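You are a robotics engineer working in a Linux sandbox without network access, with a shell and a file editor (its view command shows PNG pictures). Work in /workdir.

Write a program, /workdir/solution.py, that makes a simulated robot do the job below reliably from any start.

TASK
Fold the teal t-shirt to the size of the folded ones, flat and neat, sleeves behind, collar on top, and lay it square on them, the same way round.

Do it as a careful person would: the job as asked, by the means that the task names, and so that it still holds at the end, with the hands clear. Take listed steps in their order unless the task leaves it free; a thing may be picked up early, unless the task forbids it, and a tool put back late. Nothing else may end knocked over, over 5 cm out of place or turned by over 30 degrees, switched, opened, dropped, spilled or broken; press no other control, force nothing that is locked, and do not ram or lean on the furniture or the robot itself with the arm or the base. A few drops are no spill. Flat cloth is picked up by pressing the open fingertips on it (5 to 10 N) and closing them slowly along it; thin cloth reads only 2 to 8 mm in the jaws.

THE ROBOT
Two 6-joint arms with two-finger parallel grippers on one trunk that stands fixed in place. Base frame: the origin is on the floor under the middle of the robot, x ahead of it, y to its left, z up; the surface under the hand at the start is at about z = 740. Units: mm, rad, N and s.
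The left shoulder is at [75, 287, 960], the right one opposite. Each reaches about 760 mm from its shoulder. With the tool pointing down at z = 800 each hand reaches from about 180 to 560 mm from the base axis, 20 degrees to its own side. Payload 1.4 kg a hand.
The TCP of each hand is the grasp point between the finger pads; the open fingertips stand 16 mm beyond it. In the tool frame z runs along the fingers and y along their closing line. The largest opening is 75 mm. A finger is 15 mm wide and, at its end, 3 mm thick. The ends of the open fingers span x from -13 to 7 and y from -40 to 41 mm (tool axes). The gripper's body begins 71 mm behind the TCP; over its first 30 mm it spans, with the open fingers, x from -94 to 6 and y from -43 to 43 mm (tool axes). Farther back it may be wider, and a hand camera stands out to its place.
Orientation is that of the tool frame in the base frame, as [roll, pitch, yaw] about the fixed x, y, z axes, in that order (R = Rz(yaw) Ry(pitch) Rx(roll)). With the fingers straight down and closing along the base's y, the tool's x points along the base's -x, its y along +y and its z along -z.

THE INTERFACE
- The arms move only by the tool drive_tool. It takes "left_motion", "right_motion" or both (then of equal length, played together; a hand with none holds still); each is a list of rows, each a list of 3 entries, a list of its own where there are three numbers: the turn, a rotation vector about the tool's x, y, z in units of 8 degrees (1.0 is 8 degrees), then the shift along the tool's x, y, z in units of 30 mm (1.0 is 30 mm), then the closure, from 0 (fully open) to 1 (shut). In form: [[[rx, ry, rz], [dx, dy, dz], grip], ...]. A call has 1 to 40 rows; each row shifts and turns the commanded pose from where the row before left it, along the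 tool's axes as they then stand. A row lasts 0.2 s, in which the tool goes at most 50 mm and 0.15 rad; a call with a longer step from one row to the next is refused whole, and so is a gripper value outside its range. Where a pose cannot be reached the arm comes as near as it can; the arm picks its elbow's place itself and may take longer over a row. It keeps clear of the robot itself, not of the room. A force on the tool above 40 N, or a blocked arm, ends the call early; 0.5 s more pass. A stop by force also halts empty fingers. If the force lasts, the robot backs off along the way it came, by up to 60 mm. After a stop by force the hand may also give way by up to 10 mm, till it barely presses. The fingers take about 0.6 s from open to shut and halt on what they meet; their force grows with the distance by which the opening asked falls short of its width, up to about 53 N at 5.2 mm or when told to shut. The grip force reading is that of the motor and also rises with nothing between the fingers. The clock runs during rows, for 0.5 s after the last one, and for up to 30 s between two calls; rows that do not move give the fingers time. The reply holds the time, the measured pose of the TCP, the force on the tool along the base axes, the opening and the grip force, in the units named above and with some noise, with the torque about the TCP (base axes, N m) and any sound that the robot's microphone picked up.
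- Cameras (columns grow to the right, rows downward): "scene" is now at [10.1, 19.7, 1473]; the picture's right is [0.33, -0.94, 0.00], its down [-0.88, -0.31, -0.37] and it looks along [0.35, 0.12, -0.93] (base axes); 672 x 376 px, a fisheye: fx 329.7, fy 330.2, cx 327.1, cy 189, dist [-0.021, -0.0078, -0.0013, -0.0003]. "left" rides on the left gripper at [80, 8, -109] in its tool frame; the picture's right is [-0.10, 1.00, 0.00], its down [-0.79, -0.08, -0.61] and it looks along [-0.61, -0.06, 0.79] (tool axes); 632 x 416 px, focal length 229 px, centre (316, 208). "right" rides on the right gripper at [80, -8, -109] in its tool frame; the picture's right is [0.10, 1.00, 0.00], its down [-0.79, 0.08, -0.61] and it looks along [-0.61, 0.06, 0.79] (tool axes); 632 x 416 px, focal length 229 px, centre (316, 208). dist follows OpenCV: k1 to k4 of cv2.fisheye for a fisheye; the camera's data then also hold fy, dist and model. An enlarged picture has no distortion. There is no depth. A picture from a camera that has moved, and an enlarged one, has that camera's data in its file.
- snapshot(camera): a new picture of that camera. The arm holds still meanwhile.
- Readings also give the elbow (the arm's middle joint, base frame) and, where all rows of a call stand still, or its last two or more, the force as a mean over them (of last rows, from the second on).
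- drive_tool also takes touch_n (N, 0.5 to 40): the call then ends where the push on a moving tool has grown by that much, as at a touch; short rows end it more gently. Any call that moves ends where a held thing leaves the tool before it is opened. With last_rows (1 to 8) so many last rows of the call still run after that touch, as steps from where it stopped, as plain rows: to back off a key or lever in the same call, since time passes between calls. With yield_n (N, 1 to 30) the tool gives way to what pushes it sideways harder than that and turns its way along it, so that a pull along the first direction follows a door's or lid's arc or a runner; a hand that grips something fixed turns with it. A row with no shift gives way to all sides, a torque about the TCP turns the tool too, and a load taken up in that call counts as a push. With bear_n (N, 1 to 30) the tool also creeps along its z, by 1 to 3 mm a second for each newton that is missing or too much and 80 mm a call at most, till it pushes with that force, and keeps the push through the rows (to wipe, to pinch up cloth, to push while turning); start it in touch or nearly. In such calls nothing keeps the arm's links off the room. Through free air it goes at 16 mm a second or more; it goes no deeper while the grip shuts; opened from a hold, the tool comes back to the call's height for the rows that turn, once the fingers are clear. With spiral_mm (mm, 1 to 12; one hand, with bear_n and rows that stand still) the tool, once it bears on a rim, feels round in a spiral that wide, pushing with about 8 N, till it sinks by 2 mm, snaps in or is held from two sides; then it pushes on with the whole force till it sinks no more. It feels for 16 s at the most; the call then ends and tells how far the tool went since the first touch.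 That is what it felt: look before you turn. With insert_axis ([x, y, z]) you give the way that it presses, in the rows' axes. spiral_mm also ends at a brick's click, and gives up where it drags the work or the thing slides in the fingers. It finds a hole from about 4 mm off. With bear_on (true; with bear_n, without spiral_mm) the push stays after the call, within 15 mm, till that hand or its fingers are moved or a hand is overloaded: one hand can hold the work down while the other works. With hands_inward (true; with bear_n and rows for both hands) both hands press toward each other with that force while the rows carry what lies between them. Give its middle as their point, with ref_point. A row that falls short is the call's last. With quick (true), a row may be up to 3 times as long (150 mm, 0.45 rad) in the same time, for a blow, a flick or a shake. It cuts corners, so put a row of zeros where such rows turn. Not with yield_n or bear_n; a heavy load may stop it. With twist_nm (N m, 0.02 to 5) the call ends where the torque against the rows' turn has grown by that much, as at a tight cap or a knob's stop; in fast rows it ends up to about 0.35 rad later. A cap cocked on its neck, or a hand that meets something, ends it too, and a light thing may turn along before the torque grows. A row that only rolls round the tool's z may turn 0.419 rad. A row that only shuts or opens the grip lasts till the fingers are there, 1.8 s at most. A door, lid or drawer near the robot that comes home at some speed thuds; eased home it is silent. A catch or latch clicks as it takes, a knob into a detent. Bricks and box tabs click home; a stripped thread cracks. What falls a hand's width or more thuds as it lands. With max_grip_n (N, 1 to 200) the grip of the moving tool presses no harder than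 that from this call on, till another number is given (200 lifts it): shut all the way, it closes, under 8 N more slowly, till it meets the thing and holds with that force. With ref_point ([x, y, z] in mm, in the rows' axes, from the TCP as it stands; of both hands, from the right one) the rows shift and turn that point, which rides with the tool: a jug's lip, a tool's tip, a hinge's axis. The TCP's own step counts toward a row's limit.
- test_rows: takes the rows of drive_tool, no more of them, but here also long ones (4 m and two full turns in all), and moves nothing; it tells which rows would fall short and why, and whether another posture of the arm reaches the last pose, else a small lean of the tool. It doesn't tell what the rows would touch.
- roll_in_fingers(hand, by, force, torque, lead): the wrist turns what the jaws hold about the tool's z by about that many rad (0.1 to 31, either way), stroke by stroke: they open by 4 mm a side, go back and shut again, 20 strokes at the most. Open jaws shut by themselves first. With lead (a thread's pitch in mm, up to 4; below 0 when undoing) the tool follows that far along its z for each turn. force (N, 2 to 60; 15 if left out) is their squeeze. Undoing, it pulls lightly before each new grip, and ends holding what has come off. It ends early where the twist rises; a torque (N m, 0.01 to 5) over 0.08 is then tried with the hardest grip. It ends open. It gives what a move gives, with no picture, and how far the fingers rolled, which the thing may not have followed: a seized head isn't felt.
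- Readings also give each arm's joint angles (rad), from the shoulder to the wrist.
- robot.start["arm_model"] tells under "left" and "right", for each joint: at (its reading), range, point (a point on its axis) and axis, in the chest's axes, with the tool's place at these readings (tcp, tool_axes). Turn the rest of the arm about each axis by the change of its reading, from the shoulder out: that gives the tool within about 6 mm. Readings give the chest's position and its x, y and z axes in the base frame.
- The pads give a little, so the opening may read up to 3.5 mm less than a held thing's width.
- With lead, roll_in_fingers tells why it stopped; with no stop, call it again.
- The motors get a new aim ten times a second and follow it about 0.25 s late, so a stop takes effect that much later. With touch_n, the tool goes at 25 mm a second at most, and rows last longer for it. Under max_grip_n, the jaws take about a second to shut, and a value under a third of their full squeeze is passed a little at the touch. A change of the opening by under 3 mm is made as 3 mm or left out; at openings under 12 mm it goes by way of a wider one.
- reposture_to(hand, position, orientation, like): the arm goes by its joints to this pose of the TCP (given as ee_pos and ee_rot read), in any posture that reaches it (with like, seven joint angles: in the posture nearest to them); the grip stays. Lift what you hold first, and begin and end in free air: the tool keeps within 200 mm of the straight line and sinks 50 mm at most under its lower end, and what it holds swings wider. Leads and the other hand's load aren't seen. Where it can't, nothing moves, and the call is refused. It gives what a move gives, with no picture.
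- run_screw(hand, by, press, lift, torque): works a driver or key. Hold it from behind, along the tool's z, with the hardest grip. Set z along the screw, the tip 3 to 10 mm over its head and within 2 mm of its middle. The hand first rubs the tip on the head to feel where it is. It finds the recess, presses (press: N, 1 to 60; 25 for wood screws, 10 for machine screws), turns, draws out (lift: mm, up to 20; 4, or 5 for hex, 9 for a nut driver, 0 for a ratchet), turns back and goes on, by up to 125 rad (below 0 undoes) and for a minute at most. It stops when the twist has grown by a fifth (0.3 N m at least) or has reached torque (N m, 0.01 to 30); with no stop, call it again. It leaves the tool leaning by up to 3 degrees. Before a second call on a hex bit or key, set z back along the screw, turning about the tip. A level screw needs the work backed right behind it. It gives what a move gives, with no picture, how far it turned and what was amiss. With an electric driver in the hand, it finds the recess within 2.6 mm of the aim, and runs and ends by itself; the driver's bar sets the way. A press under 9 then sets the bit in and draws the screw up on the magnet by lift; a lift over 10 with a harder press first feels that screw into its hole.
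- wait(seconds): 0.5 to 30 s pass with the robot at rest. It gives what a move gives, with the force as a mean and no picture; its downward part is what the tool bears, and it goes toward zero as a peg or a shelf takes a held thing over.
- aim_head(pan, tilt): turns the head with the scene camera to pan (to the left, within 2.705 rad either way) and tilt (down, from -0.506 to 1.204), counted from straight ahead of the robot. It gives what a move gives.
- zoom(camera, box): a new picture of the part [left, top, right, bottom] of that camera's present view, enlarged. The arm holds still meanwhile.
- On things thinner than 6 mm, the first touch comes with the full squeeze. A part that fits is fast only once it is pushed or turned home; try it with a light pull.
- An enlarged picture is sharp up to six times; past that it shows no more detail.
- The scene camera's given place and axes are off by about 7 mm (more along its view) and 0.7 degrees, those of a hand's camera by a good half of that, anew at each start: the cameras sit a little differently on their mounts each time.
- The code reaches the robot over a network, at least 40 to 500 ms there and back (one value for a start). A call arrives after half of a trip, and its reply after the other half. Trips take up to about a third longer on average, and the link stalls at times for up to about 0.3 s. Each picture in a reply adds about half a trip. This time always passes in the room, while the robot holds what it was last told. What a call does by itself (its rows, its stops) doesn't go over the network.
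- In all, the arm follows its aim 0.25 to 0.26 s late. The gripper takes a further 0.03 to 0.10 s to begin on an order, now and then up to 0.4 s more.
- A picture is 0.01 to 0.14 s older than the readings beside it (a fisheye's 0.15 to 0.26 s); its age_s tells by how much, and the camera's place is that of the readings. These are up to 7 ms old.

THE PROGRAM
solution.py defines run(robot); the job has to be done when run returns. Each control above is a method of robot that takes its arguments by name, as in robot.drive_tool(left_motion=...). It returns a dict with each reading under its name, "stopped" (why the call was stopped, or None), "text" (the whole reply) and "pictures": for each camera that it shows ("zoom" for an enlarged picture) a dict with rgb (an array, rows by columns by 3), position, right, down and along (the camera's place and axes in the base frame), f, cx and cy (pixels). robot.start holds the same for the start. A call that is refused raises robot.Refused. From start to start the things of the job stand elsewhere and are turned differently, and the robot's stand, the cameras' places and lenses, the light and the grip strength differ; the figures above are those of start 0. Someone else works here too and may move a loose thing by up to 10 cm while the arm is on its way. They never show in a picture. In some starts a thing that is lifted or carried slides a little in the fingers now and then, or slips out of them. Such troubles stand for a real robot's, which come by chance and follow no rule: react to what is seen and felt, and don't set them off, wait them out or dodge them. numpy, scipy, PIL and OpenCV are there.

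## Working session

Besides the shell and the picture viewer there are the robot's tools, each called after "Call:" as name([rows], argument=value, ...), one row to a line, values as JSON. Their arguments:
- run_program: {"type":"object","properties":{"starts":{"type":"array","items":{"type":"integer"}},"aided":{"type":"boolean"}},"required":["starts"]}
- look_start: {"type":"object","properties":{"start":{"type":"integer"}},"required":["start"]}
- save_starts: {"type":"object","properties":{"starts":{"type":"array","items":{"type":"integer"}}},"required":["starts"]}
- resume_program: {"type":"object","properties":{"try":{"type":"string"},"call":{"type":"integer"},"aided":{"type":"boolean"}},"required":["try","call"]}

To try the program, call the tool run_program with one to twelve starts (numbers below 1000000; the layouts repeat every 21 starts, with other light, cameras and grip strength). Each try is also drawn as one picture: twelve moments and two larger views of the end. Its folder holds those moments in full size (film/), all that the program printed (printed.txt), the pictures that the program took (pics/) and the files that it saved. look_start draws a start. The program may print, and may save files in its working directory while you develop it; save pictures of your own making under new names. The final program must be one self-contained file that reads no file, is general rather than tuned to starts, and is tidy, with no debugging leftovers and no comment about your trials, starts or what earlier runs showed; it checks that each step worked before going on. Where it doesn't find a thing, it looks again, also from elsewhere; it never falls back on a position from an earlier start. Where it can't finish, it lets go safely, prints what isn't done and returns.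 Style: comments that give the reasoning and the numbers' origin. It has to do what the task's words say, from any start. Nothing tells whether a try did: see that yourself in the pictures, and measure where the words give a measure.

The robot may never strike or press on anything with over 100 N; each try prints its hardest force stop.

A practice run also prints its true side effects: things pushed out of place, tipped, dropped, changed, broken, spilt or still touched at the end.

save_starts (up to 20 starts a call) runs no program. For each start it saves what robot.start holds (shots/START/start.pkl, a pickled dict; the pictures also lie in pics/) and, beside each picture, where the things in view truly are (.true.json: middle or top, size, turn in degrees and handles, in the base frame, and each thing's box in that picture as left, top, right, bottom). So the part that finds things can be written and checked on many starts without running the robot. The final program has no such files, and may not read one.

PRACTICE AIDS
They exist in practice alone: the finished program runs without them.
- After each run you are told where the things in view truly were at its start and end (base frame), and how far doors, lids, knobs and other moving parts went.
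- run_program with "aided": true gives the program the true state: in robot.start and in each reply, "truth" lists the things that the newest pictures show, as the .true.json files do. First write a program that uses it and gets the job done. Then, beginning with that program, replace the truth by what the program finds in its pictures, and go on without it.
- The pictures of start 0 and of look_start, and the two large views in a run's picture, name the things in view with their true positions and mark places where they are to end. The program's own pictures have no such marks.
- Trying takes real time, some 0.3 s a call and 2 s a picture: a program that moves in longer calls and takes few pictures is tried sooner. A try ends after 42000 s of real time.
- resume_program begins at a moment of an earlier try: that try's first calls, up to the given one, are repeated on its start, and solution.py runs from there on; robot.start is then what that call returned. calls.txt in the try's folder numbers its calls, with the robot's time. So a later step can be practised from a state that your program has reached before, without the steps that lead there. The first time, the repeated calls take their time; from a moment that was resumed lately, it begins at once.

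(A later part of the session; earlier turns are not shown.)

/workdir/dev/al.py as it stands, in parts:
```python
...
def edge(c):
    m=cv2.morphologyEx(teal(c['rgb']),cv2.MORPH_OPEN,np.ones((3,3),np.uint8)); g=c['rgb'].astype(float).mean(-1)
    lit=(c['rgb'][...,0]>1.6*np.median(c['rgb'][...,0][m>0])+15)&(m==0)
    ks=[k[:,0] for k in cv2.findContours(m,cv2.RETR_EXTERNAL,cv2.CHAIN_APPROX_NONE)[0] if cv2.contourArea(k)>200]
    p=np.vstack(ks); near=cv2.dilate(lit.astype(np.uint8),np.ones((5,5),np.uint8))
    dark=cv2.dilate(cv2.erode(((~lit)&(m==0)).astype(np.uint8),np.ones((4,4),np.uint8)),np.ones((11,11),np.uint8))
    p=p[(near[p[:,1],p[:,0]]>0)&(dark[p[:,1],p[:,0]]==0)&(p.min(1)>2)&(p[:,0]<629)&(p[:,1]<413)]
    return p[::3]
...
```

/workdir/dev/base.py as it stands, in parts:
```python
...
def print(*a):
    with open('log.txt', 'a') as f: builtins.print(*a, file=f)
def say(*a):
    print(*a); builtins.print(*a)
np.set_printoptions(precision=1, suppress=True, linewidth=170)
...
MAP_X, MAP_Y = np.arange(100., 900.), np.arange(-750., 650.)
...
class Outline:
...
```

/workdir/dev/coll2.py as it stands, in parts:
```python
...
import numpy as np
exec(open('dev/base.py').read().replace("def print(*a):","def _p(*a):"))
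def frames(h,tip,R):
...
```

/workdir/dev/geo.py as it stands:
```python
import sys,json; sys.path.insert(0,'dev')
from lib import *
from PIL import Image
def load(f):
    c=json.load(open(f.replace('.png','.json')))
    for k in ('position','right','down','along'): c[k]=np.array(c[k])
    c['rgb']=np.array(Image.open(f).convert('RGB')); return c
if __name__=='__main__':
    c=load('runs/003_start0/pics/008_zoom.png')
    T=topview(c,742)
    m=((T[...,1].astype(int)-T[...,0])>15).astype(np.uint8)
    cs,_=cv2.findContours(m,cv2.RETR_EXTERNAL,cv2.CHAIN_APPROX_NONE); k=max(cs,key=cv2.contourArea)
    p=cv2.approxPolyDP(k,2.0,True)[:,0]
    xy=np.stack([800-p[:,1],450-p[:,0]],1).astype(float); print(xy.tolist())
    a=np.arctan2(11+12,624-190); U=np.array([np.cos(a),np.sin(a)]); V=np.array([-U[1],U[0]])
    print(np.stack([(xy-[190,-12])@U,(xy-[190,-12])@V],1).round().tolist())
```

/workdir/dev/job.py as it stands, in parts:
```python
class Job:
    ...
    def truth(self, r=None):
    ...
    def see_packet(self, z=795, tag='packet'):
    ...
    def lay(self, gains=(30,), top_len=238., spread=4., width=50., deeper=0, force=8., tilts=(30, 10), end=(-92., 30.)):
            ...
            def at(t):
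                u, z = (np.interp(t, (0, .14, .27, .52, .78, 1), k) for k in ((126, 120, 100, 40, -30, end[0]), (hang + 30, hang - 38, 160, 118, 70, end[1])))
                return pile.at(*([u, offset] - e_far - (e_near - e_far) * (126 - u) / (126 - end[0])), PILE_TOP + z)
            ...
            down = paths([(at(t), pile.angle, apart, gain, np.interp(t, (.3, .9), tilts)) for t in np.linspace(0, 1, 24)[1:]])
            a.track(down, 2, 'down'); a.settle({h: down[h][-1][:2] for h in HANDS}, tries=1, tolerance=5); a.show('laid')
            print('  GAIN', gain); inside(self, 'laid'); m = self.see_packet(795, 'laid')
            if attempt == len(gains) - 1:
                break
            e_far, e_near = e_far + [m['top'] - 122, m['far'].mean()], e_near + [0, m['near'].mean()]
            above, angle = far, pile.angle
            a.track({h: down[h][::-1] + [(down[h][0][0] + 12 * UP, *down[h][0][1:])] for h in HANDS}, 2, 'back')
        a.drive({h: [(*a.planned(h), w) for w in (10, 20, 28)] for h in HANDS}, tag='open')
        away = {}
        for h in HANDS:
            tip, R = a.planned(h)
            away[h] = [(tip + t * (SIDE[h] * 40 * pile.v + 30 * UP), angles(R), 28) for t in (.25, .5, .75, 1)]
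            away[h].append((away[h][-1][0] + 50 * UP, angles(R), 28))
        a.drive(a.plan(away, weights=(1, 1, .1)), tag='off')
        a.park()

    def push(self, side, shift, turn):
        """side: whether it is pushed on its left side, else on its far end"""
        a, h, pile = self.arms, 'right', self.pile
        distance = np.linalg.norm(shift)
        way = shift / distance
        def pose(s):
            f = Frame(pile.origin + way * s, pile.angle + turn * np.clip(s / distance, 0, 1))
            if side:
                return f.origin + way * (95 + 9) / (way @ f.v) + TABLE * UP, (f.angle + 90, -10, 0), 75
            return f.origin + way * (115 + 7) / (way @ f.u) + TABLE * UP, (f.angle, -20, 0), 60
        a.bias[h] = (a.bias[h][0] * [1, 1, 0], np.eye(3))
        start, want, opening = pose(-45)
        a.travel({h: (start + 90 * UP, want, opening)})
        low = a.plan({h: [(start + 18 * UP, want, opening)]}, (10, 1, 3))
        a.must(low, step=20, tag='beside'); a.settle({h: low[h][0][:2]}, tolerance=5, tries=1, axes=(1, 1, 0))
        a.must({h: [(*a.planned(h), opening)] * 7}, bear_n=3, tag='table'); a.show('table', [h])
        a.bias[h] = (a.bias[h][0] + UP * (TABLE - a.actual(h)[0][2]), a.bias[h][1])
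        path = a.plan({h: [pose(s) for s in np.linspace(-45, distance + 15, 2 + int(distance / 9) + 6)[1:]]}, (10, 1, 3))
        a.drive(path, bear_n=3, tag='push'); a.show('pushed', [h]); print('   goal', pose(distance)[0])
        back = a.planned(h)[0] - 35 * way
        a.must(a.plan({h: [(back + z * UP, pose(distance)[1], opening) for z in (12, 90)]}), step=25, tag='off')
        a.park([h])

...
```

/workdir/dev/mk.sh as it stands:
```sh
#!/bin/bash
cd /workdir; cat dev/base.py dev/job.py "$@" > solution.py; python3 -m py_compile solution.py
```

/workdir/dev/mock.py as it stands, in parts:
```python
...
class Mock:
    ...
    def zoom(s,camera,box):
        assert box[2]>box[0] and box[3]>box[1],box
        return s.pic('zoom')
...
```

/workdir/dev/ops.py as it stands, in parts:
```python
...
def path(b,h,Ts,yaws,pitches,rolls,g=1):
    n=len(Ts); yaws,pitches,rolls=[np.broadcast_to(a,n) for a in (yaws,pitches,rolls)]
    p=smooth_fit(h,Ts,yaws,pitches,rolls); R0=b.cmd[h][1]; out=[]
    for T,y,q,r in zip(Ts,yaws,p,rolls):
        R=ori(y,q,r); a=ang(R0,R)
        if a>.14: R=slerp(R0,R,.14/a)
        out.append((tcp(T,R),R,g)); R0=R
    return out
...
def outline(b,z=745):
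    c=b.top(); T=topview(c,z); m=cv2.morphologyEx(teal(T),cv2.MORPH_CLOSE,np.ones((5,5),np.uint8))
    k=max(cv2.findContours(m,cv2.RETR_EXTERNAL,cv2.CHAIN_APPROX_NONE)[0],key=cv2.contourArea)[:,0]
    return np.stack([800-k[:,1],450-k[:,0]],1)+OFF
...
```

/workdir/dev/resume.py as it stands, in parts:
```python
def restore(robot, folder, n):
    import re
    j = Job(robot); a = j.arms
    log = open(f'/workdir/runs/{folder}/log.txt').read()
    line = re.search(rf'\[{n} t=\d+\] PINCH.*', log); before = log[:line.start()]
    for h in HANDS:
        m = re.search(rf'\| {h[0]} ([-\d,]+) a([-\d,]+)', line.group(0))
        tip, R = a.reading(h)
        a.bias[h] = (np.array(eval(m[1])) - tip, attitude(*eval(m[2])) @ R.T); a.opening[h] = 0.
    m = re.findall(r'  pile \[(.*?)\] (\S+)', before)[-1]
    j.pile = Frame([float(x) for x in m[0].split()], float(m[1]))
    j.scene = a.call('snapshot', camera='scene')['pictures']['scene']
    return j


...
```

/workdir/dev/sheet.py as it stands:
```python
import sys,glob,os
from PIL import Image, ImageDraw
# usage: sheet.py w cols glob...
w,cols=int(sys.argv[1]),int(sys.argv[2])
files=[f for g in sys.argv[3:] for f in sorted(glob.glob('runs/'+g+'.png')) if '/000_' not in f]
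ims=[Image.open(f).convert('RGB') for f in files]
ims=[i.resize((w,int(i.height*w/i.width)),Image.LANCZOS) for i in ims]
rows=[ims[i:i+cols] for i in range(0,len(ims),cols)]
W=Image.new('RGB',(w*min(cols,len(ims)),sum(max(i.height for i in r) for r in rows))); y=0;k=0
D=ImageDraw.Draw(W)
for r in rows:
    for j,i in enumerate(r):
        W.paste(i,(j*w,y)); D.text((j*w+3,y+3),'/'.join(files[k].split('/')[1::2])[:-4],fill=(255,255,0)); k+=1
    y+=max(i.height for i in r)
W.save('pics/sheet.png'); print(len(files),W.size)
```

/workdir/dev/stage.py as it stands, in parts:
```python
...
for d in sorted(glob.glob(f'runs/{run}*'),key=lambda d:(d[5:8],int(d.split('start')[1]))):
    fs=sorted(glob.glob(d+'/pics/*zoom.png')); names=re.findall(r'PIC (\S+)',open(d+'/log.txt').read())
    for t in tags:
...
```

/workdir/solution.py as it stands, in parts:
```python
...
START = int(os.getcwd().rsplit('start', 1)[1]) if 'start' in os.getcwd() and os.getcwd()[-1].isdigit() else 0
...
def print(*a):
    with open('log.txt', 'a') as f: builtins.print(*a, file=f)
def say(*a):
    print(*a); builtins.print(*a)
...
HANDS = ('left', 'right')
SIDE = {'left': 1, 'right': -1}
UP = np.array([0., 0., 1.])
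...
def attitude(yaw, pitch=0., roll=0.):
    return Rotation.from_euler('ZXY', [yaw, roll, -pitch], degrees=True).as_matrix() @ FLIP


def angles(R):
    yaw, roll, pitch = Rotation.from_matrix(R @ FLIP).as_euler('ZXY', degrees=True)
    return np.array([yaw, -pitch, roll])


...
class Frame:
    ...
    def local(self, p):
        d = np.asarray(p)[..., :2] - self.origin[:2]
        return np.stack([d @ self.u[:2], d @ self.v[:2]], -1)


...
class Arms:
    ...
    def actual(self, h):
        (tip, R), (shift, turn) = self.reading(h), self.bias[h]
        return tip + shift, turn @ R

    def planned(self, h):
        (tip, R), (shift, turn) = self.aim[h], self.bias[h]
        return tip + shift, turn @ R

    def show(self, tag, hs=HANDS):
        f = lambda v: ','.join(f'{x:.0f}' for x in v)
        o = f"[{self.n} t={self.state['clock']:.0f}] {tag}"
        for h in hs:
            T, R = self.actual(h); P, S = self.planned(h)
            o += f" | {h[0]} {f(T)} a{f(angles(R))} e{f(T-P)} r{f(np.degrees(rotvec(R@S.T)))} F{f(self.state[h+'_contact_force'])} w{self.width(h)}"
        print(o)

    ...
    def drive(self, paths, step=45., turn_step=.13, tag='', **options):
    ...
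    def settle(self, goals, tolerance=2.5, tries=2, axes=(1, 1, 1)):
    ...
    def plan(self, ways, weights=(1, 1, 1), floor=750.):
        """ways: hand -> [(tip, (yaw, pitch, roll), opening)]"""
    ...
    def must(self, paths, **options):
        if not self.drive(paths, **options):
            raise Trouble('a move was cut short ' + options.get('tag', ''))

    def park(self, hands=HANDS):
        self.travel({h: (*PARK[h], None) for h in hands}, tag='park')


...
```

View /workdir/pics/sheet.png

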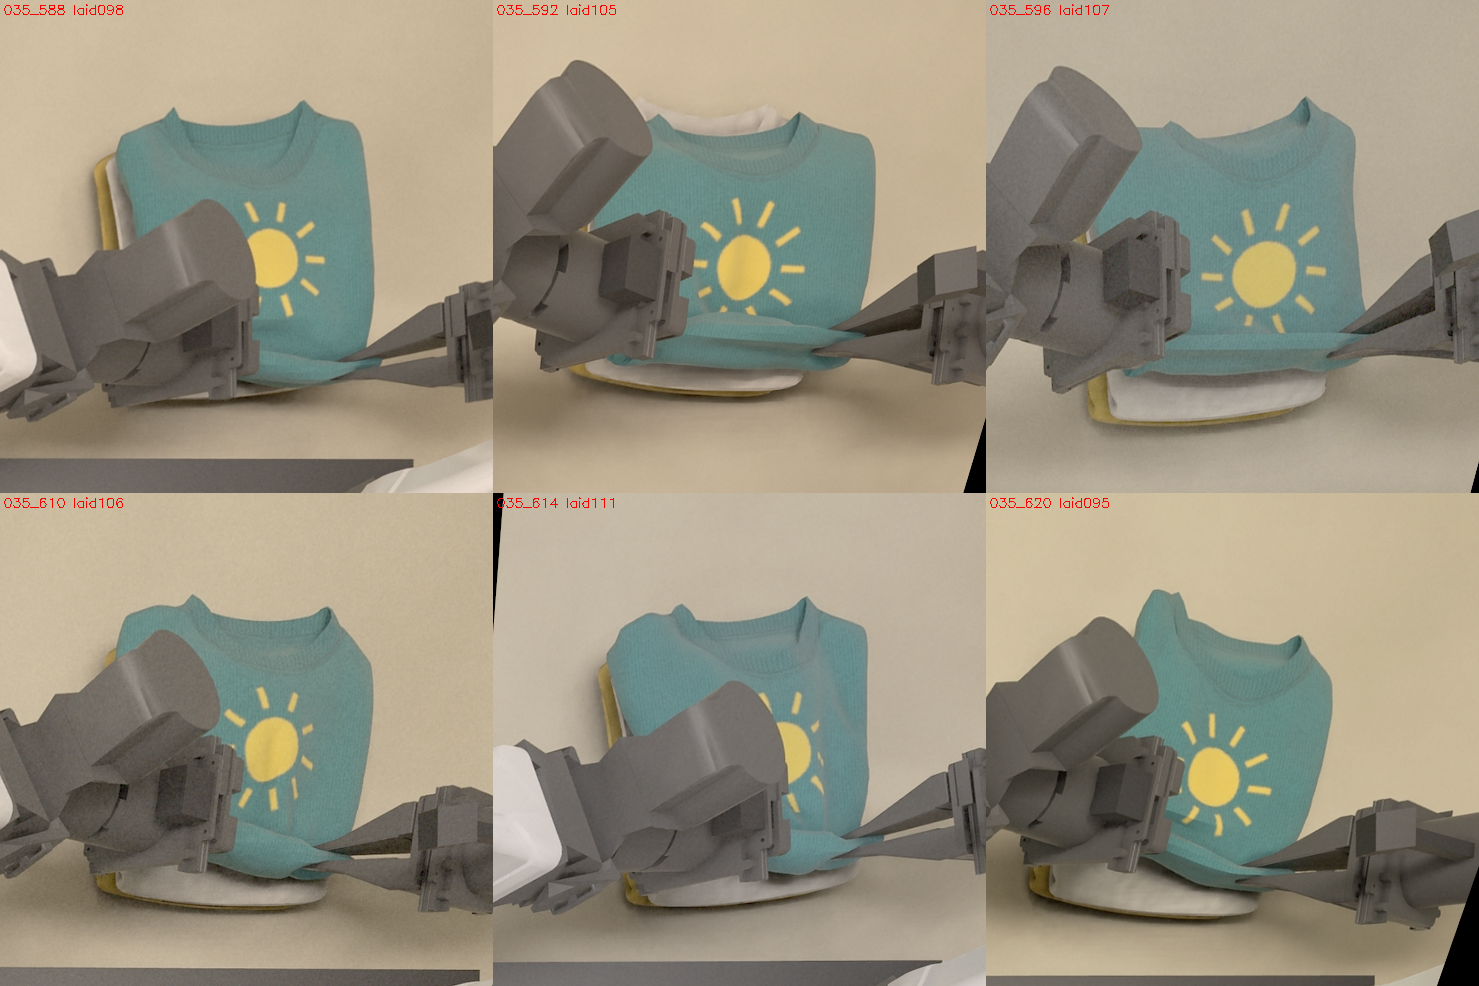

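```bash
cd /workdir && python3 - <<'E'
s=open('dev/job.py').read()
old=s[s.index("        a.drive({h: [(*a.planned(h), w) for w in (10, 20, 28)]"):s.index("    def push(self")]
new='''        self.align(edge['left'] - edge['right'])
        self.let_go()

    def held_pose(self, wide):
        self.see_packet(795, 'laid')
        uv = self.pile.local(self.shirt.points)
        us = uv[:, 0].max() - np.linspace(55, 160, 12)
        vs = [uv[abs(uv[:, 0] - u) < 4, 1].min() for u in us]
        slope, v = np.polyfit(us - us.mean(), vs, 1)
        f = Frame(self.pile.at(us.mean(), v), self.pile.angle + np.degrees(np.arctan(slope)) + 2)
        uv = f.local(self.shirt.points)
        f = Frame(f.at(uv[uv[:, 1] < wide / 2, 0].max() - 116, (wide + 14) / 2), f.angle)
        print('  HELD', self.pile.local(f.origin), round(f.angle - self.pile.angle, 1))
        return f

    def align(self, wide, tries=3):
        a, pile = self.arms, self.pile
        level = {h: a.actual(h)[0][2] for h in HANDS}
        for _ in range(tries):
            f = self.held_pose(wide)
            (u, v), skew = pile.local(f.origin), f.angle - pile.angle
            if u < 7 and abs(v) + 2 * abs(skew) < 10:
                return
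            to = Frame(pile.at(min(u - 3, 0), 0), pile.angle)
            goals = {h: (to.at(*f.local(a.actual(h)[0]), level[h]), attitude(*(angles(a.actual(h)[1]) - [skew, 0, 0]))) for h in HANDS}
            lag = {h: a.planned(h)[0] - a.actual(h)[0] for h in HANDS}
            a.must({h: [(T + lag[h], attitude(*(angles(a.planned(h)[1]) - [skew, 0, 0])), 0)] for h, (T, R) in goals.items()}, step=6, tag='align')
            a.settle(goals, tries=1, tolerance=4); a.show('aligned'); print('   miss', *[a.actual(h)[0] - goals[h][0] for h in HANDS])
        self.held_pose(wide)

    def let_go(self):
        a, pile = self.arms, self.pile
        a.drive({h: [(*a.planned(h), w) for w in (10, 20, 28)] for h in HANDS}, tag='open')
        away = {}
        for h in HANDS:
            tip, R = a.planned(h)
            away[h] = [(tip + t * (SIDE[h] * 40 * pile.v + 30 * UP), angles(R), 28) for t in (.25, .5, .75, 1)]
            away[h].append((away[h][-1][0] + 50 * UP, angles(R), 28))
        a.drive(a.plan(away, weights=(1, 1, .1)), tag='off')
        a.park()

'''
open('dev/job.py','w').write(s.replace(old,new))
E
cat > dev/x13.py <<'E'


def run(robot):
    t0 = time.time()
    n, wide = {588: (66, 166), 592: (73, 191), 596: (74, 189), 610: (73, 181), 614: (79, 176), 620: (67, 167)}[START]
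    j = restore(robot, f'035_start{START}', n); a = j.arms
    try:
        a.show('resumed'); j.align(wide); j.let_go(); j.see_packet(); j.truth()
    except Trouble as e:
        say('TROUBLE', e)
    say('real', round(time.time() - t0))
E
sh dev/mk.sh dev/resume.py dev/x13.py; python3 -c "import ast;ast.parse(open('solution.py').read())"; grep -n "" runs/035_start620/calls.txt | sed -n 74,79p; grep -n "" runs/035_start596/calls.txt | sed -n 81,86p
```

```text
74:74 153.3 s drive_tool
75:75 156.3 s drive_tool
76:76 157.2 s drive_tool
77:77 157.2 s snapshot
78:78 157.4 s zoom
79:79 158.7 s drive_tool
81:81 185.8 s drive_tool
82:82 189.0 s drive_tool
83:83 189.9 s drive_tool
84:84 190.1 s snapshot
85:85 190.4 s zoom
86:86 197.5 s drive_tool
```

Call:
resume_program(try="035_start620", call=76, aided=true)

```text
start 620: the program ran to its end; ended at 162 s after 6 calls; force stops 0; side effects: guest pile was pushed out of place; guest tee is still touched; picture: runs/036_start620/film.png
truly, at the start (base frame, mm): teal t-shirt middle [451.0, 48.0, 742.0], its own corners (two of the hem, then the upper outer ends) [[217.0, -115.0, 742.0], [222.0, 218.0, 742.0], [569.0, 299.0, 743.0], [562.0, -206.0, 743.0]], the middle of its top edge [654.0, 45.0, 742.0], 100% lying open; folded white t-shirt middle [337.0, -369.0, 771.0], turned -98.0 degrees; folded yellow t-shirt middle [347.0, -373.0, 750.0], turned -101.0 degrees
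truly, at the end (base frame, mm): teal t-shirt middle [290.0, -318.0, 796.0], its own corners (two of the hem, then the upper outer ends) [[398.0, -296.0, 789.0], [370.0, -345.0, 792.0], [348.0, -264.0, 799.0], [303.0, -382.0, 797.0]], the middle of its top edge [399.0, -332.0, 787.0], 23% lying open; folded white t-shirt middle [309.0, -302.0, 771.0], turned -89.0 degrees; folded yellow t-shirt middle [319.0, -299.0, 750.0], turned -92.0 degrees
TROUBLE a move was cut short align
real 72
```

Call:
resume_program(try="035_start596", call=83, aided=true)

```text
start 596: the program crashed; ended at 214 s after 15 calls; force stops 0; side effects: guest pile was pushed out of place; picture: runs/037_start596/film.png
truly, at the start (base frame, mm): teal t-shirt middle [521.0, 51.0, 742.0], its own corners (two of the hem, then the upper outer ends) [[299.0, -128.0, 742.0], [281.0, 205.0, 742.0], [623.0, 309.0, 743.0], [649.0, -195.0, 743.0]], the middle of its top edge [724.0, 61.0, 742.0], 100% lying open; folded white t-shirt middle [478.0, -333.0, 771.0], turned -72.0 degrees; folded yellow t-shirt middle [487.0, -322.0, 750.0], turned -75.0 degrees
truly, at the end (base frame, mm): teal t-shirt middle [433.0, -225.0, 796.0], its own corners (two of the hem, then the upper outer ends) [[530.0, -148.0, 783.0], [525.0, -227.0, 785.0], [466.0, -193.0, 798.0], [493.0, -193.0, 809.0]], the middle of its top edge [535.0, -217.0, 789.0], 28% lying open
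Traceback (most recent call last):
  File "solution.py", line 830, in run
    a.show('resumed'); j.align(wide); j.let_go(); j.see_packet(); j.truth()
                                                                  ~~~~~~~^^
  File "solution.py", line 591, in truth
    f = self.white
        ^^^^^^^^^^
AttributeError: 'Job' object has no attribute 'white'
```

```bash
cd /workdir; cat runs/036_start620/log.txt runs/037_start596/log.txt | cut -c1-260; python3 dev/sheet.py 480 4 '03[67]_start*/pics/*zoom'
```

```text
[1 t=157] resumed | l 401,-3,752 a-94,38,1 e0,0,0 r0,0,0 F1,-8,2 w6.4 | r 398,-55,753 a-89,-21,1 e0,0,0 r0,0,0 F2,5,2 w6.6
PIC laid
  laid top 129.0 bottom -93.0 far [-114.   38.] mid [-113.   46.] near [-97.  14.] sun []
  HELD [-11.6 -16.8] -3.6
[4 t=160] aligned | l 374,19,752 a-90,38,0 e-6,3,-0 r1,2,1 F-1,-8,1 w6.4 | r 379,-35,752 a-86,-22,1 e1,0,-1 r1,-0,-0 F2,3,0 w6.6
   miss [-3.3  1.9 -0.4] [ 1.2  0.2 -1.3]
PIC laid
  laid top 99.0 bottom -114.0 far [-94.  68.] mid [-95.  60.] near [-84.  32.] sun []
  HELD [-31.8   3.4] -5.5
[6 t=162] align | l 349,18,753 a-86,37,1 e4,1,1 r1,1,-1 F0,-5,1 w6.4 | r 353,-33,752 a-81,-21,3 e6,1,-2 r1,-1,-1 F3,4,-0 w6.6
    ! left hand out of reach, approached as far as the arm can: row 6 (row 6: the arm would meet the robot's body; short by 6.0 mm and 0.017 rad)
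TROUBLE a move was cut short align
real 72
[1 t=190] resumed | l 480,10,751 a-88,40,4 e0,0,0 r0,0,0 F2,-4,-1 w4.1 | r 476,-72,755 a-85,-19,2 e0,0,0 r0,0,0 F-1,2,1 w6.2
PIC laid
  laid top 109.0 bottom -95.0 far [-121.   80.] mid [-116.   83.] near [-118.   59.] sun [[-22. -43.]]
  HELD [ -9.1 -14.9] 1.6
[4 t=193] aligned | l 484,23,754 a-90,41,5 e3,-3,4 r-1,-1,1 F1,-3,-1 w4.1 | r 476,-58,753 a-86,-19,2 e-1,-3,-4 r-0,-0,2 F2,-1,-0 w6.2
   miss [ 1.6 -1.6  2.6] [-0.5 -1.  -1.6]
PIC laid
  laid top 106.0 bottom -97.0 far [-125.   89.] mid [-118.   88.] near [-112.   80.] sun [[-19. -37.]]
  HELD [ -6.2 -13.7] -3.2
[7 t=196] aligned | l 465,37,750 a-86,41,4 e1,-3,1 r-1,-1,-0 F2,-4,-2 w4.1 | r 462,-44,756 a-83,-19,2 e1,-1,-3 r-0,0,-0 F2,-1,-1 w6.2
   miss [-0.3  0.6 -1. ] [1.  1.3 0.5]
PIC laid
  laid top 94.0 bottom -111.0 far [-112.  106.] mid [-108.  107.] near [-98.  73.] sun [[-33. -18.]]
  HELD [-17.1   0.1] -5.0
[9 t=198] aligned | l 438,35,751 a-81,40,4 e1,-3,1 r-0,-1,-0 F3,-4,-2 w4.1 | r 446,-45,756 a-78,-19,3 e5,-1,-2 r0,-1,-0 F1,0,-1 w6.2
   miss [-0.2 -0.3  0.3] [3.4 0.5 1. ]
PIC laid
  laid top 81.0 bottom -129.0 far [-96. 104.] mid [-95. 108.] near [-91.  58.] sun [[-52. -10.]]
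  HELD [-34.7   9. ] -0.2
PIC packet
  packet top 81.0 bottom -152.0 far [-96. 122.] mid [-95. 123.] near [-95. 113.] sun [[-53. -10.]]
7 (1920, 960)
```

View /workdir/pics/sheet.png

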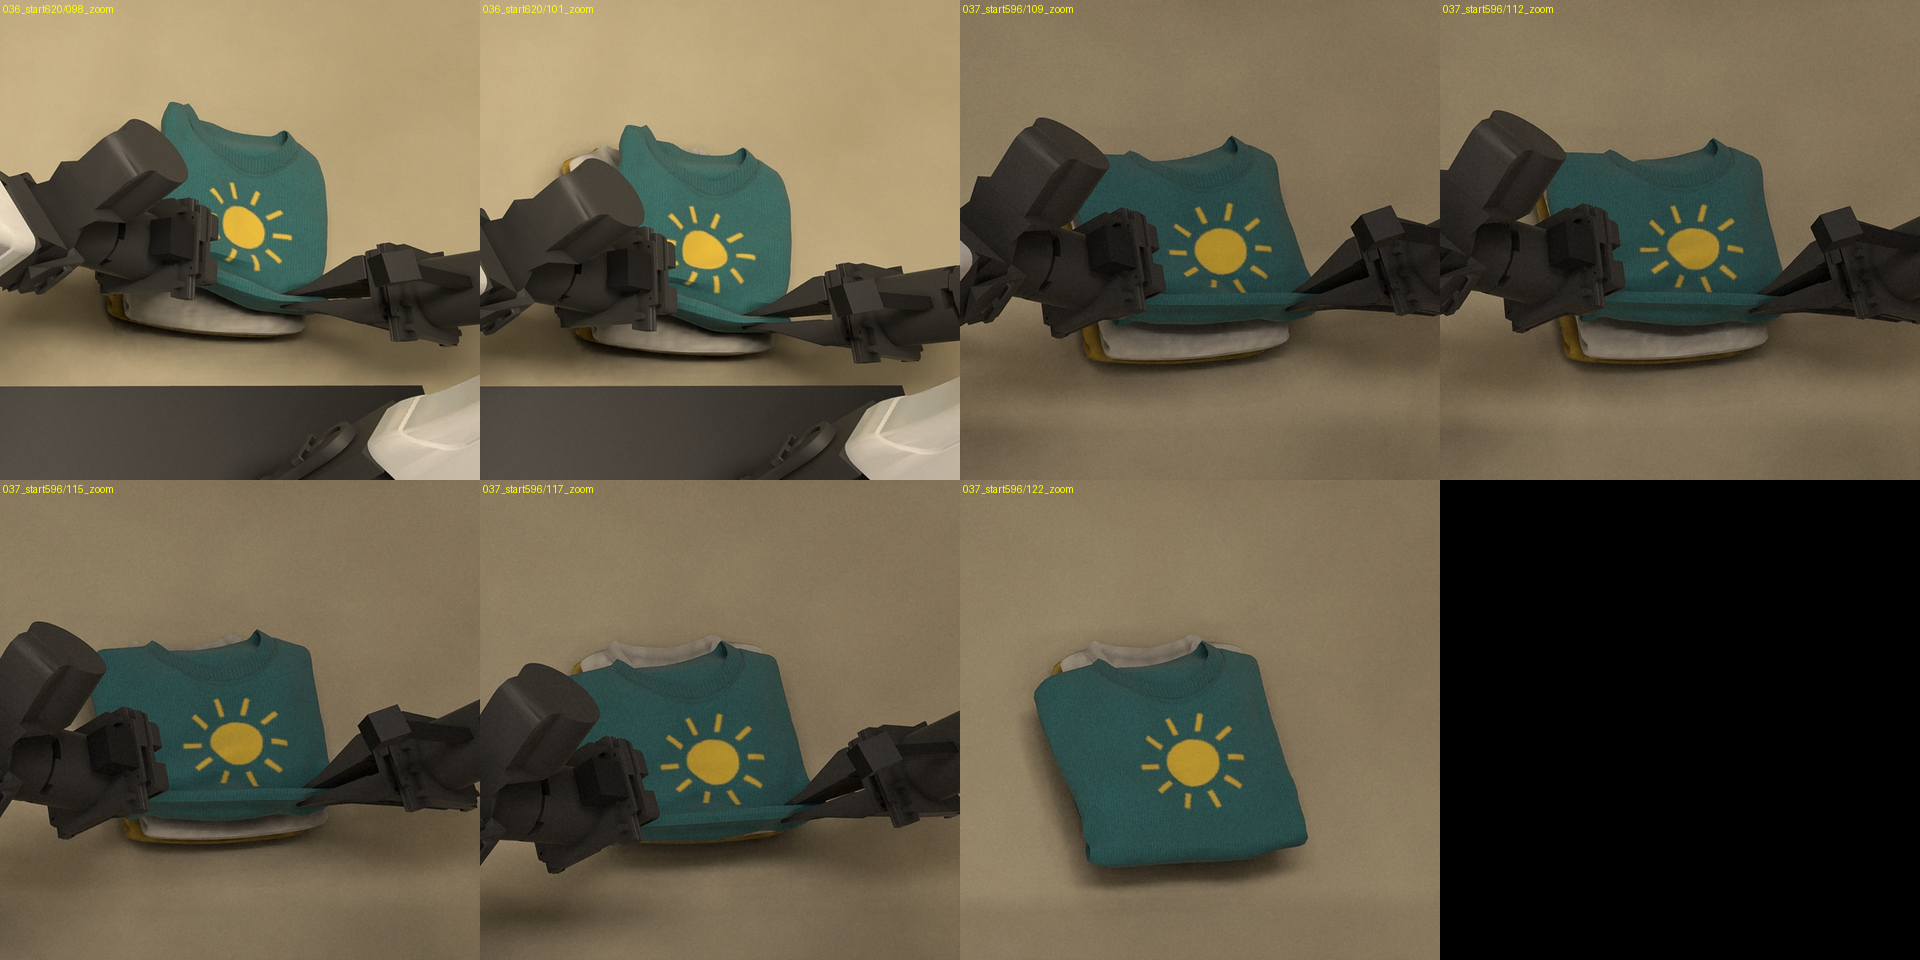

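```bash
cd /workdir && for d in runs/032_start* runs/035_start{588,592,596,610,614,620}; do echo "$(basename $d) $(grep -E '^  crease' $d/log.txt | awk '{printf "%.0f %.0f",$2,$3}') | $(grep -E '^  strip' $d/log.txt | sed 's/.* v //') | $(tail -1 $d/log.txt) $(grep -m1 -E 'PINCH' $d/log.txt | cut -d'|' -f2 | cut -c1-3)"; done; sed -n '/^PIC flat/,/^PIC strip/p' runs/035_start596/log.txt | cut -c1-220
```

```text
032_start504 65 70 | -86:86 -89:87 -87:87 -86:85 -80:85 sun [[299.7  -3.6]] | real 2049 [3.8, 2.7, 3.4, 3.0, 4.2, 6.1]  r 
032_start511 65 72 | -84:82 -86:87 -87:86 -86:86 -85:82 sun [[305.2   3.6]] | real 2446 [4.2, 3.8, 3.2, 3.0, 6.2, 6.1]  l 
032_start517 75 73 | -96:89 -87:90 -83:83 -85:84 -82:83 sun [[292.6  -3.7]] | real 2184 [3.6, 2.4, 3.7, 3.4, 6.1, 7.0]  l 
032_start526 71 76 | -84:79 -88:90 -91:92 -95:94 -98:92 sun [[298.    6.5]] | real 2138 [3.5, 3.2, 3.0, 4.2, 6.2, 5.5]  l 
032_start534 59 76 | -89:86 -86:88 -87:84 -85:86 -84:87 sun [[303.8   2.4]] | real 2317 [3.2, 2.5, 5.9, 3.4, 6.5, 6.3]  l 
032_start544 71 74 | -78:84 -90:87 -93:88 -88:90 -83:91 sun [[288.8  -3.1]] | real 2333 [3.1, 3.5, 5.3, 2.8, 5.5, 7.6]  r 
032_start548 69 73 | -89:85 -89:91 -94:92 -94:93 -77:95 sun [[295.1   6. ]] | real 2235 [2.7, 3.5, 3.1, 3.5, 5.5, 3.9]  r 
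032_start550 60 74 | -103:99 -98:103 -89:89 -86:86 -85:80 sun [[310.5   2.8]] | real 2079 [3.1, 2.3, 2.9, 3.6, 5.2, 6.3]  l 
032_start561 73 72 | -107:100 -93:98 -93:93 -90:89 -87:86 sun [[307.1   1.8]] | real 2085 [3.3, 3.0, 3.3, 3.6, 4.5, 5.4]  r 
032_start578 78 80 | -76:49 -82:90 -87:90 -93:90 -97:86 sun [[296.1  -9. ]] | real 2071 [2.1, 3.4, 4.2, 3.6, 4.4, 5.7]  l 
032_start583 139 81 |  | real 871 [1.8, 2.8, 2.4, 3.1]  r 
032_start585 72 73 | -89:86 -86:89 -89:89 -89:88 -84:89 sun [[300.7   5.2]] | real 1872 [3.0, 2.5, 2.2, 3.2, 6.0, 5.2]  r 
035_start588 60 72 | -78:87 -83:82 -83:83 -83:83 -82:81 sun [[292.8  -2.2]] | real 2867 [3.8, 3.5, 4.1, 4.0, 6.8, 7.0]  l 
035_start592 81 84 | -94:90 -95:97 -96:95 -95:96 -92:92 sun [[310.6  -3.3]] | real 2789 [3.4, 2.8, 1.9, 3.9, 4.2, 6.7]  l 
035_start596 73 84 | -86:77 -87:91 -94:95 -96:96 -97:92 sun [[306.2  -3.1]] | real 2853 [3.1, 2.4, 2.2, 3.8, 4.1, 6.7]  l 
035_start610 77 81 | -90:93 -92:96 -93:88 -94:95 -92:91 sun [[300.5  -3.6]] | real 2891 [2.2, 2.9, 3.1, 3.8, 6.7, 7.0]  l 
035_start614 56 86 | -77:68 -82:86 -87:89 -94:91 -92:92 sun [[282.7  -0.2]] | real 2898 [3.3, 2.7, 3.0, 1.8, 6.9, 6.3]  l 
035_start620 70 71 | -84:83 -80:81 -82:85 -83:81 -83:81 sun [[297.1  -4.2]] | real 2710 [2.4, 2.9, 4.2, 3.7, 6.6, 6.6]  l 
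PIC flat
  frame [294.3  41.1   0. ] 3.5 tip [341.9 259.4] top 456.0
  table edge 239.0 goal 251.0 now 294
[7 t=13] press | l 350,53,744 a-0,-0,-0 e0,0,0 r0,0,0 F-1,-0,4 w74.9
[8 t=15] slid | l 304,46,743 a0,1,-2 e0,0,0 r0,0,0 F4,0,11 w74.9
PIC flat
  frame [250.6  35.    0. ] 3.6 tip [342.6 258.8] top 457.0
  table edge 187.0 goal 251.0 now 251
  frame [249.   28.8   0. ] 4.2 tip [ 343.5 -258.7] top 459.0
   reg d[11.8  8.5  5. ] r[ 2.5 -1.8  1.9] miss 0.14 n274 sd[1.  1.1 3.4][0.6 0.3 0.3] sun[]
   landed left [-1.2 -0.3  5.5] [ 3.9 -0.5 -0.2] [ 4.2 -0.   0. ]
[18 t=36] PINCH | l 296,-126,750 a4,-1,-0 e0,0,0 r0,0,0 F2,2,10 w3.1
   crept [-1.1  0.4  0.3]
   reg d[-4.2  7.3 13.7] r[ 1.  -3.6 -6. ] miss 0.22 n177 sd[1.5 0.9 1.9][0.3 0.9 0.5] sun[]
   landed right [5.  2.2 8.6] [ 4.4 22.1 -0.2] [ 4.2 21.6  0. ]
[25 t=53] PINCH | r 613,-184,752 a5,24,1 e0,0,0 r0,0,0 F1,0,10 w2.4
   crept [ 6.7  3.2 -0.7]
[27 t=56] drag | l 297,-128,782 a5,-1,-37 e4,-7,-8 r-2,-2,-1 F2,-2,-1 w3.1 | r 603,-184,796 a-0,22,12 e-4,-4,-13 r-2,1,1 F6,1,-0 w2.4
[29 t=62] fold | l 287,-24,776 a4,-4,-35 e6,-6,-13 r-1,-2,1 F1,-0,-2 w3.1 | r 587,62,778 a-4,30,27 e-10,-4,-11 r-1,2,1 F-6,-3,1 w2.4
PIC side
u -19 445 v -94:144 -92:151 -87:157 -84:256 -82:139
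  frame [244.6 -15.8   0. ] 7.9 tip [343. 257.] top 452.0
  crease 73.12175226760517 83.76447928500782
   reg d[9.2 7.7 6.5] r[ 2.9 -1.4  2.1] miss 0.16 n225 sd[1.4 1.5 3.7][0.9 0.4 0.4] sun[]
   landed left [-0.2 -2.9  6.3] [ 7.6 -0.2 -0.8] [ 7.9 -0.   0. ]
[41 t=88] PINCH | l 294,-72,752 a7,-1,0 e0,0,0 r0,0,0 F2,-1,10 w2.2
   crept [-4.   4.8 -0. ]
   reg d[14.2  5.5 11. ] r[ 3.4 -2.3 -1.8] miss 0.23 n158 sd[5.9 1.2 3.6][0.7 1.7 1.1] sun[]
   landed right [1.3 0.3 4.1] [ 8.9 35.6  0.3] [ 8.7 35.1  0.3]
[48 t=108] PINCH | r 642,-33,749 a9,37,1 e0,0,0 r0,0,0 F-6,-2,10 w3.8
   crept [ 9.1  5.1 -1. ]
[50 t=114] drag | l 295,-249,809 a5,5,-37 e3,-3,-7 r-0,-1,-1 F-0,1,-2 w1.9 | r 630,-258,814 a-4,21,11 e-7,-5,-8 r-2,3,0 F6,0,-1 w3.4
[52 t=119] fold | l 295,31,791 a3,2,-36 e5,-1,-8 r0,-2,1 F1,-1,-2 w1.9 | r 633,39,792 a-9,29,31 e-11,-9,-15 r-3,3,1 F-0,-1,1 w3.4
PIC strip
```

```bash
cd /workdir && python3 dev/stage.py '035_start[56][0-29]' 4 0.75 side,strip 747 '(260,260)'
```

```text
(1167, 1556, 3)
```

View /workdir/pics/sheet.png

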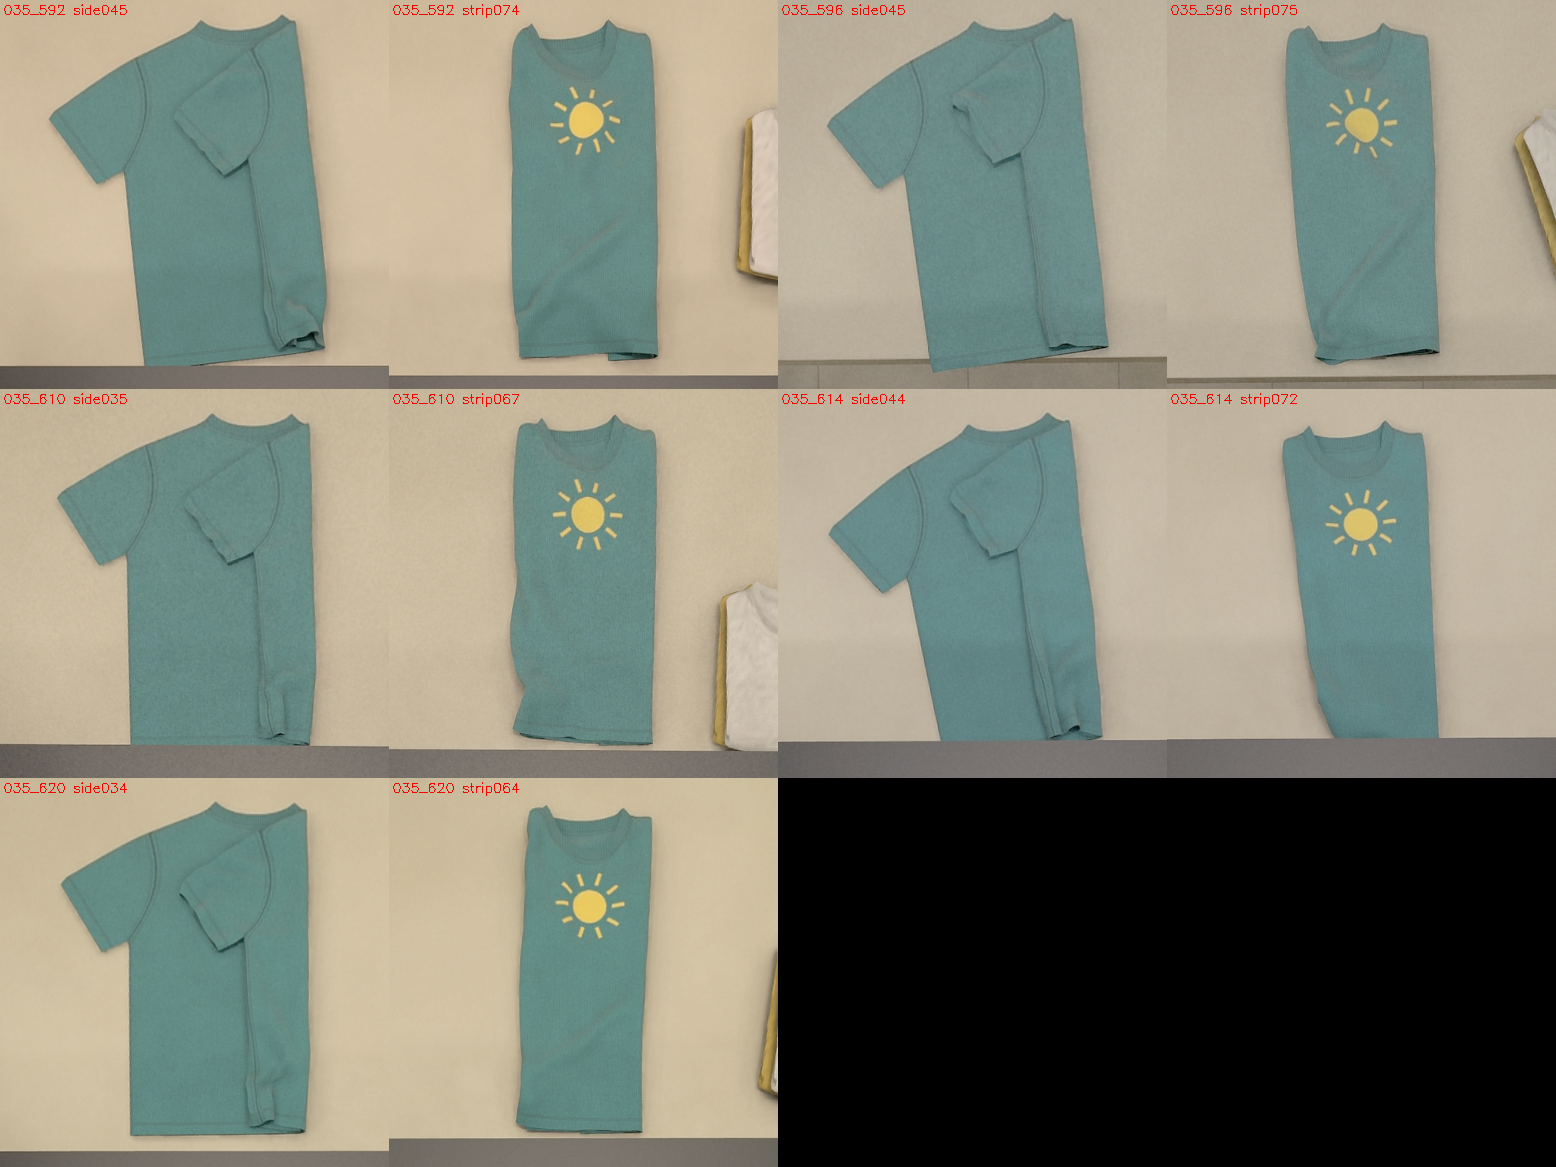

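```bash
cd /workdir && cat > dev/slips.py <<'E'
import glob,re,sys
n=0
for f in sorted(glob.glob('runs/0[2-9]*/log.txt')):
    held={}; out=[]
    for l in open(f):
        m=re.match(r'\[(\d+) t=\d+\] (\w+)',l)
        if not m: continue
        for h,w in re.findall(r'\| ([lr]) [^|]* w([\d.]+)',l):
            w=float(w)
            if m[2]=='PINCH': held[h]=w; n+=w>1
            elif m[2] in('drag','fold','up','far','laid','carry','down','lean','aligned') and held.get(h,0)>1 and w<held[h]-.9: out.append(f'{m[1]}:{m[2]} {h} {held[h]}>{w}'); held[h]=w
            elif m[2] in ('away','park','open'): held.pop(h,None)
    if out: print(f[5:-8],out)
print(n)
E
python3 dev/slips.py; grep -h '    !' runs/03[25]*/log.txt | sed 's/[0-9.]\+/N/g' | sort | uniq -c | sort -rn | cut -c1-220
```

```text
020_start61 ['70:far r 6.4>5.1']
020_start73 ['51:fold r 3.9>2.3']
020_start8 ['77:far r 6.1>4.2']
020_start84 ['70:far l 6.2>5.1']
021_start73 ['27:drag r 3.1>2.0']
022_start39 ['22:drag l 3.6>2.5']
022_start45 ['20:drag r 3.8>2.1', '81:far r 1.7>0.0']
022_start57 ['86:far l 6.4>5.2']
022_start64 ['19:drag l 3.7>2.2']
022_start70 ['28:drag l 3.4>2.3']
031_start359 ['43:up l 3.6>2.2']
031_start375 ['43:up l 4.2>2.8', '75:up l 6.3>5.2']
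031_start449 ['75:up l 7.1>4.9']
031_start471 ['65:up l 6.4>5.3']
032_start504 ['75:far r 6.1>4.9']
032_start511 ['83:far l 6.2>3.4']
032_start517 ['71:up l 6.1>4.6']
032_start526 ['77:laid l 6.2>5.2']
032_start534 ['81:far l 6.5>4.8']
032_start550 ['73:up r 6.3>5.0']
032_start578 ['42:drag l 4.2>1.5']
032_start583 ['27:drag r 1.8>0.0']
032_start585 ['64:up l 6.0>4.5']
035_start592 ['28:drag l 3.4>2.2']
035_start641 ['19:drag l 3.2>2.2']
398
      5     ! stopped in row N (left hand): the held thing left the tool; the commanded pose is now the measured one
      4     ! stopped in row N (right hand): the held thing left the tool; the commanded pose is now the measured one
      3     ! right hand out of reach, approached as far as the arm can: row N (row N: the arm would meet the other arm; short by N mm and N rad)
      2     ! the left forearm leant on something, up to N N
      2     ! right hand out of reach, approached as far as the arm can: row N (row N: the arm is stretched; short by N mm and N rad)
      2     ! right hand out of reach, approached as far as the arm can: row N (row N: the arm can't take that pose from this posture; short by N mm and N rad)
      1     ! left hand out of reach, approached as far as the arm can: row N (row N: the arm would meet the other arm; short by N mm and N rad)
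      1     ! left hand out of reach, approached as far as the arm can: row N (row N: the arm can't take that pose from this posture; short by N mm and N rad)
```

```bash
cd /workdir && cat > dev/fit.py <<'E'
import sys,glob,re,os; sys.path.insert(0,'dev')
exec(open('dev/base.py').read().replace("with open('log.txt', 'a') as f: builtins.print(*a, file=f)","builtins.print(*a)"))
from geo import load
def shape(half):
    side = np.array([(102, 0), (105, 35), (116, 54), (105, 68), (99, half - 10), (88, half), (-120, half - 5)])
    return np.vstack([side[:0:-1] * [1, -1], side])
def fit_packet(outline, pile, wide):
    p = outline.points[outline.clear]
    uv = pile.local(p); top = uv[:, 0].max()
    uv = uv[uv[:, 0] > top - 175][::2]
    def gaps(x):
        q = Frame(x[:2], x[2]).local(uv)[:, None]
        line = shape(x[3]); a, d = line[:-1], np.diff(line, axis=0)
        t = np.clip(((q - a) * d).sum(2) / (d * d).sum(1), 0, 1)
        return np.append(np.linalg.norm(q - a - t[..., None] * d, axis=2).min(1), (x[3] - wide / 2) * 1.5)
    x = [top - 116, uv[:, 1].min() + wide / 2, 0, wide / 2]
    for scale in (12, 4):
        x = least_squares(gaps, x, loss='cauchy', f_scale=scale).x
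    return x, np.median(gaps(x)), uv
ims=[]
for d in sorted(sum((glob.glob(f'runs/{r}*') for r in sys.argv[1:]),[])):
    log=open(d+'/log.txt').read(); fs=sorted(glob.glob(d+'/pics/*zoom.png')); names=re.findall(r'PIC (\S+)',log)
    if 'laid' not in names: continue
    m=re.findall(r'  pile \[(.*?)\] (\S+)',log)[-1]; pile=Frame([float(x) for x in m[0].split()],float(m[1]))
    w=re.search(r'  strip .* v \S+ \S+ (\S+):(\S+)',log); wide=float(w[2])-float(w[1])+14
    k=len(names)-1-names[::-1].index('laid'); s=d[5:]
    for i in (k,k+1):
        o=Outline(load(fs[i]),795); x,miss,uv=fit_packet(o,pile,wide); s+=f' {x} {miss:.1f}'
        U,V=np.meshgrid(np.arange(170,-170,-1.),np.arange(160,-160,-1.),indexing='ij'); P=pile.origin+U[...,None]*pile.u+V[...,None]*pile.v
        im=cv2.remap(o.view,(P[...,1]-MAP_Y[0]).astype('f'),(P[...,0]-MAP_X[0]).astype('f'),1); im=(255*(im/255)**.7).astype(np.uint8)
        f=Frame(x[:2],x[2]); q=np.array([f.at(*t)[:2] for t in shape(x[3])]); cv2.polylines(im,[np.int32([160,170]-q[:,::-1])],False,(255,0,0))
        for t in np.int32([160,170]-uv[:,::-1]): im[np.clip(t[1],0,339),np.clip(t[0],0,319)]=(0,0,255)
        if i==k: ims.append(im)
    t=re.search(r'TRUE.*teal (\[.*?\]).*corners (.*) top',log[log.index('PIC packet'):])
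    if t:
        c=np.array([[float(k) for k in q.split()] for q in re.findall(r'\[(.*?)\]',t[2])]); e=np.roll(c,1,0)-c; an=(np.degrees(np.arctan2(e[:,1],e[:,0]))+45)%90-45
        s+=f' true {t[1]} {an.mean():.0f}'
    print(s)
while len(ims)%6: ims.append(ims[0]*0)
cv2.imwrite('pics/sheet.png',np.vstack([np.hstack(ims[i:i+6]) for i in range(0,len(ims),6)])[...,::-1])
E
python3 dev/fit.py 032 035
```

```text
032_start504 [ -1.1  40.    1.2 102.6] 1.6 [ -2.6  47.    2.5 110.7] 3.0 true [-13.2  42.3] 3
032_start511 [ -8.1  18.4   2.9 104.9] 1.5 [ -8.   15.2   4.3 102.2] 2.5 true [-28.6  70.4] 15
032_start517 [ 0.5 41.5 -1.7 90.9] 2.4 [-0.4 38.1  1.  89.2] 1.8 true [ 1.4 41.7] -5
032_start526 [  4.6  21.   -6.3 101.3] 2.4 [ 4.4 18.5 -3.2 99.8] 2.9 true [ 1.4 13.3] -1
032_start534 [-5.6 28.4  0.2 98.2] 2.2 [-6.3 22.9  1.9 93.8] 2.1 true [-39.1 129.5] 13
032_start544 [  2.7  26.7  -5.1 107. ] 1.9 [  0.6  25.4  -4.1 106.8] 1.8 true [-2.  19.3] -3
032_start548 [  7.3   7.2   2.5 111.1] 2.8 [  7.6   4.1   4.8 109.2] 3.2 true [-2.3  3.9] 3
032_start550 [-9.2 13.  -0.3 91. ] 2.9 [-11.1  11.5   1.5  91.1] 2.2 true [-18.6  10. ] -0
032_start561 [ 10.   23.6  -7.4 119.2] 3.2 [  8.5  11.4  -5.4 107.6] 2.5 true [ 4.3 10.6] -3
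032_start578 [  9.6 -12.9   0.7  93.8] 1.8 [  9.1 -14.9   2.   92.7] 1.2 true [ -2.5 -17.3] -2
032_start585 [  5.5   1.7   0.3 100.9] 1.8 [ 6.3 -2.4  2.  96.8] 2.7 true [-3.4 -6.4] 2
035_start588 [-9.3 -2.8 -2.1 93.8] 1.6 [-9.1 -7.4 -0.2 90.8] 1.4 true [-24.8  -6.4] -3
035_start592 [-28.9 -20.4   5.3 106.1] 1.4 [-27.2 -16.6   3.9 109.7] 2.0 true [-32.  -19.7] 5
035_start596 [-12.6 -31.6   0.9  86.6] 1.7 [ -8.7 -19.8   3.7 100.3] 2.0 true [13.6 80.7] -13
035_start610 [-5.4  2.4 -3.1 98.9] 1.7 [-5.1 -2.8  1.7 97.8] 1.9 true [-9.9 -4.3] -2
035_start614 [-3.8 10.  -6.9 96.8] 1.4 [-5.6  0.6 -3.4 90.2] 1.9 true [-11.9   1.5] -3
035_start620 [ -2.4  -9.1 -12.8  95.6] 1.9 [ -5.4 -14.5 -13.8  85.8] 1.6 true [-10.9 -15.8] -13
```

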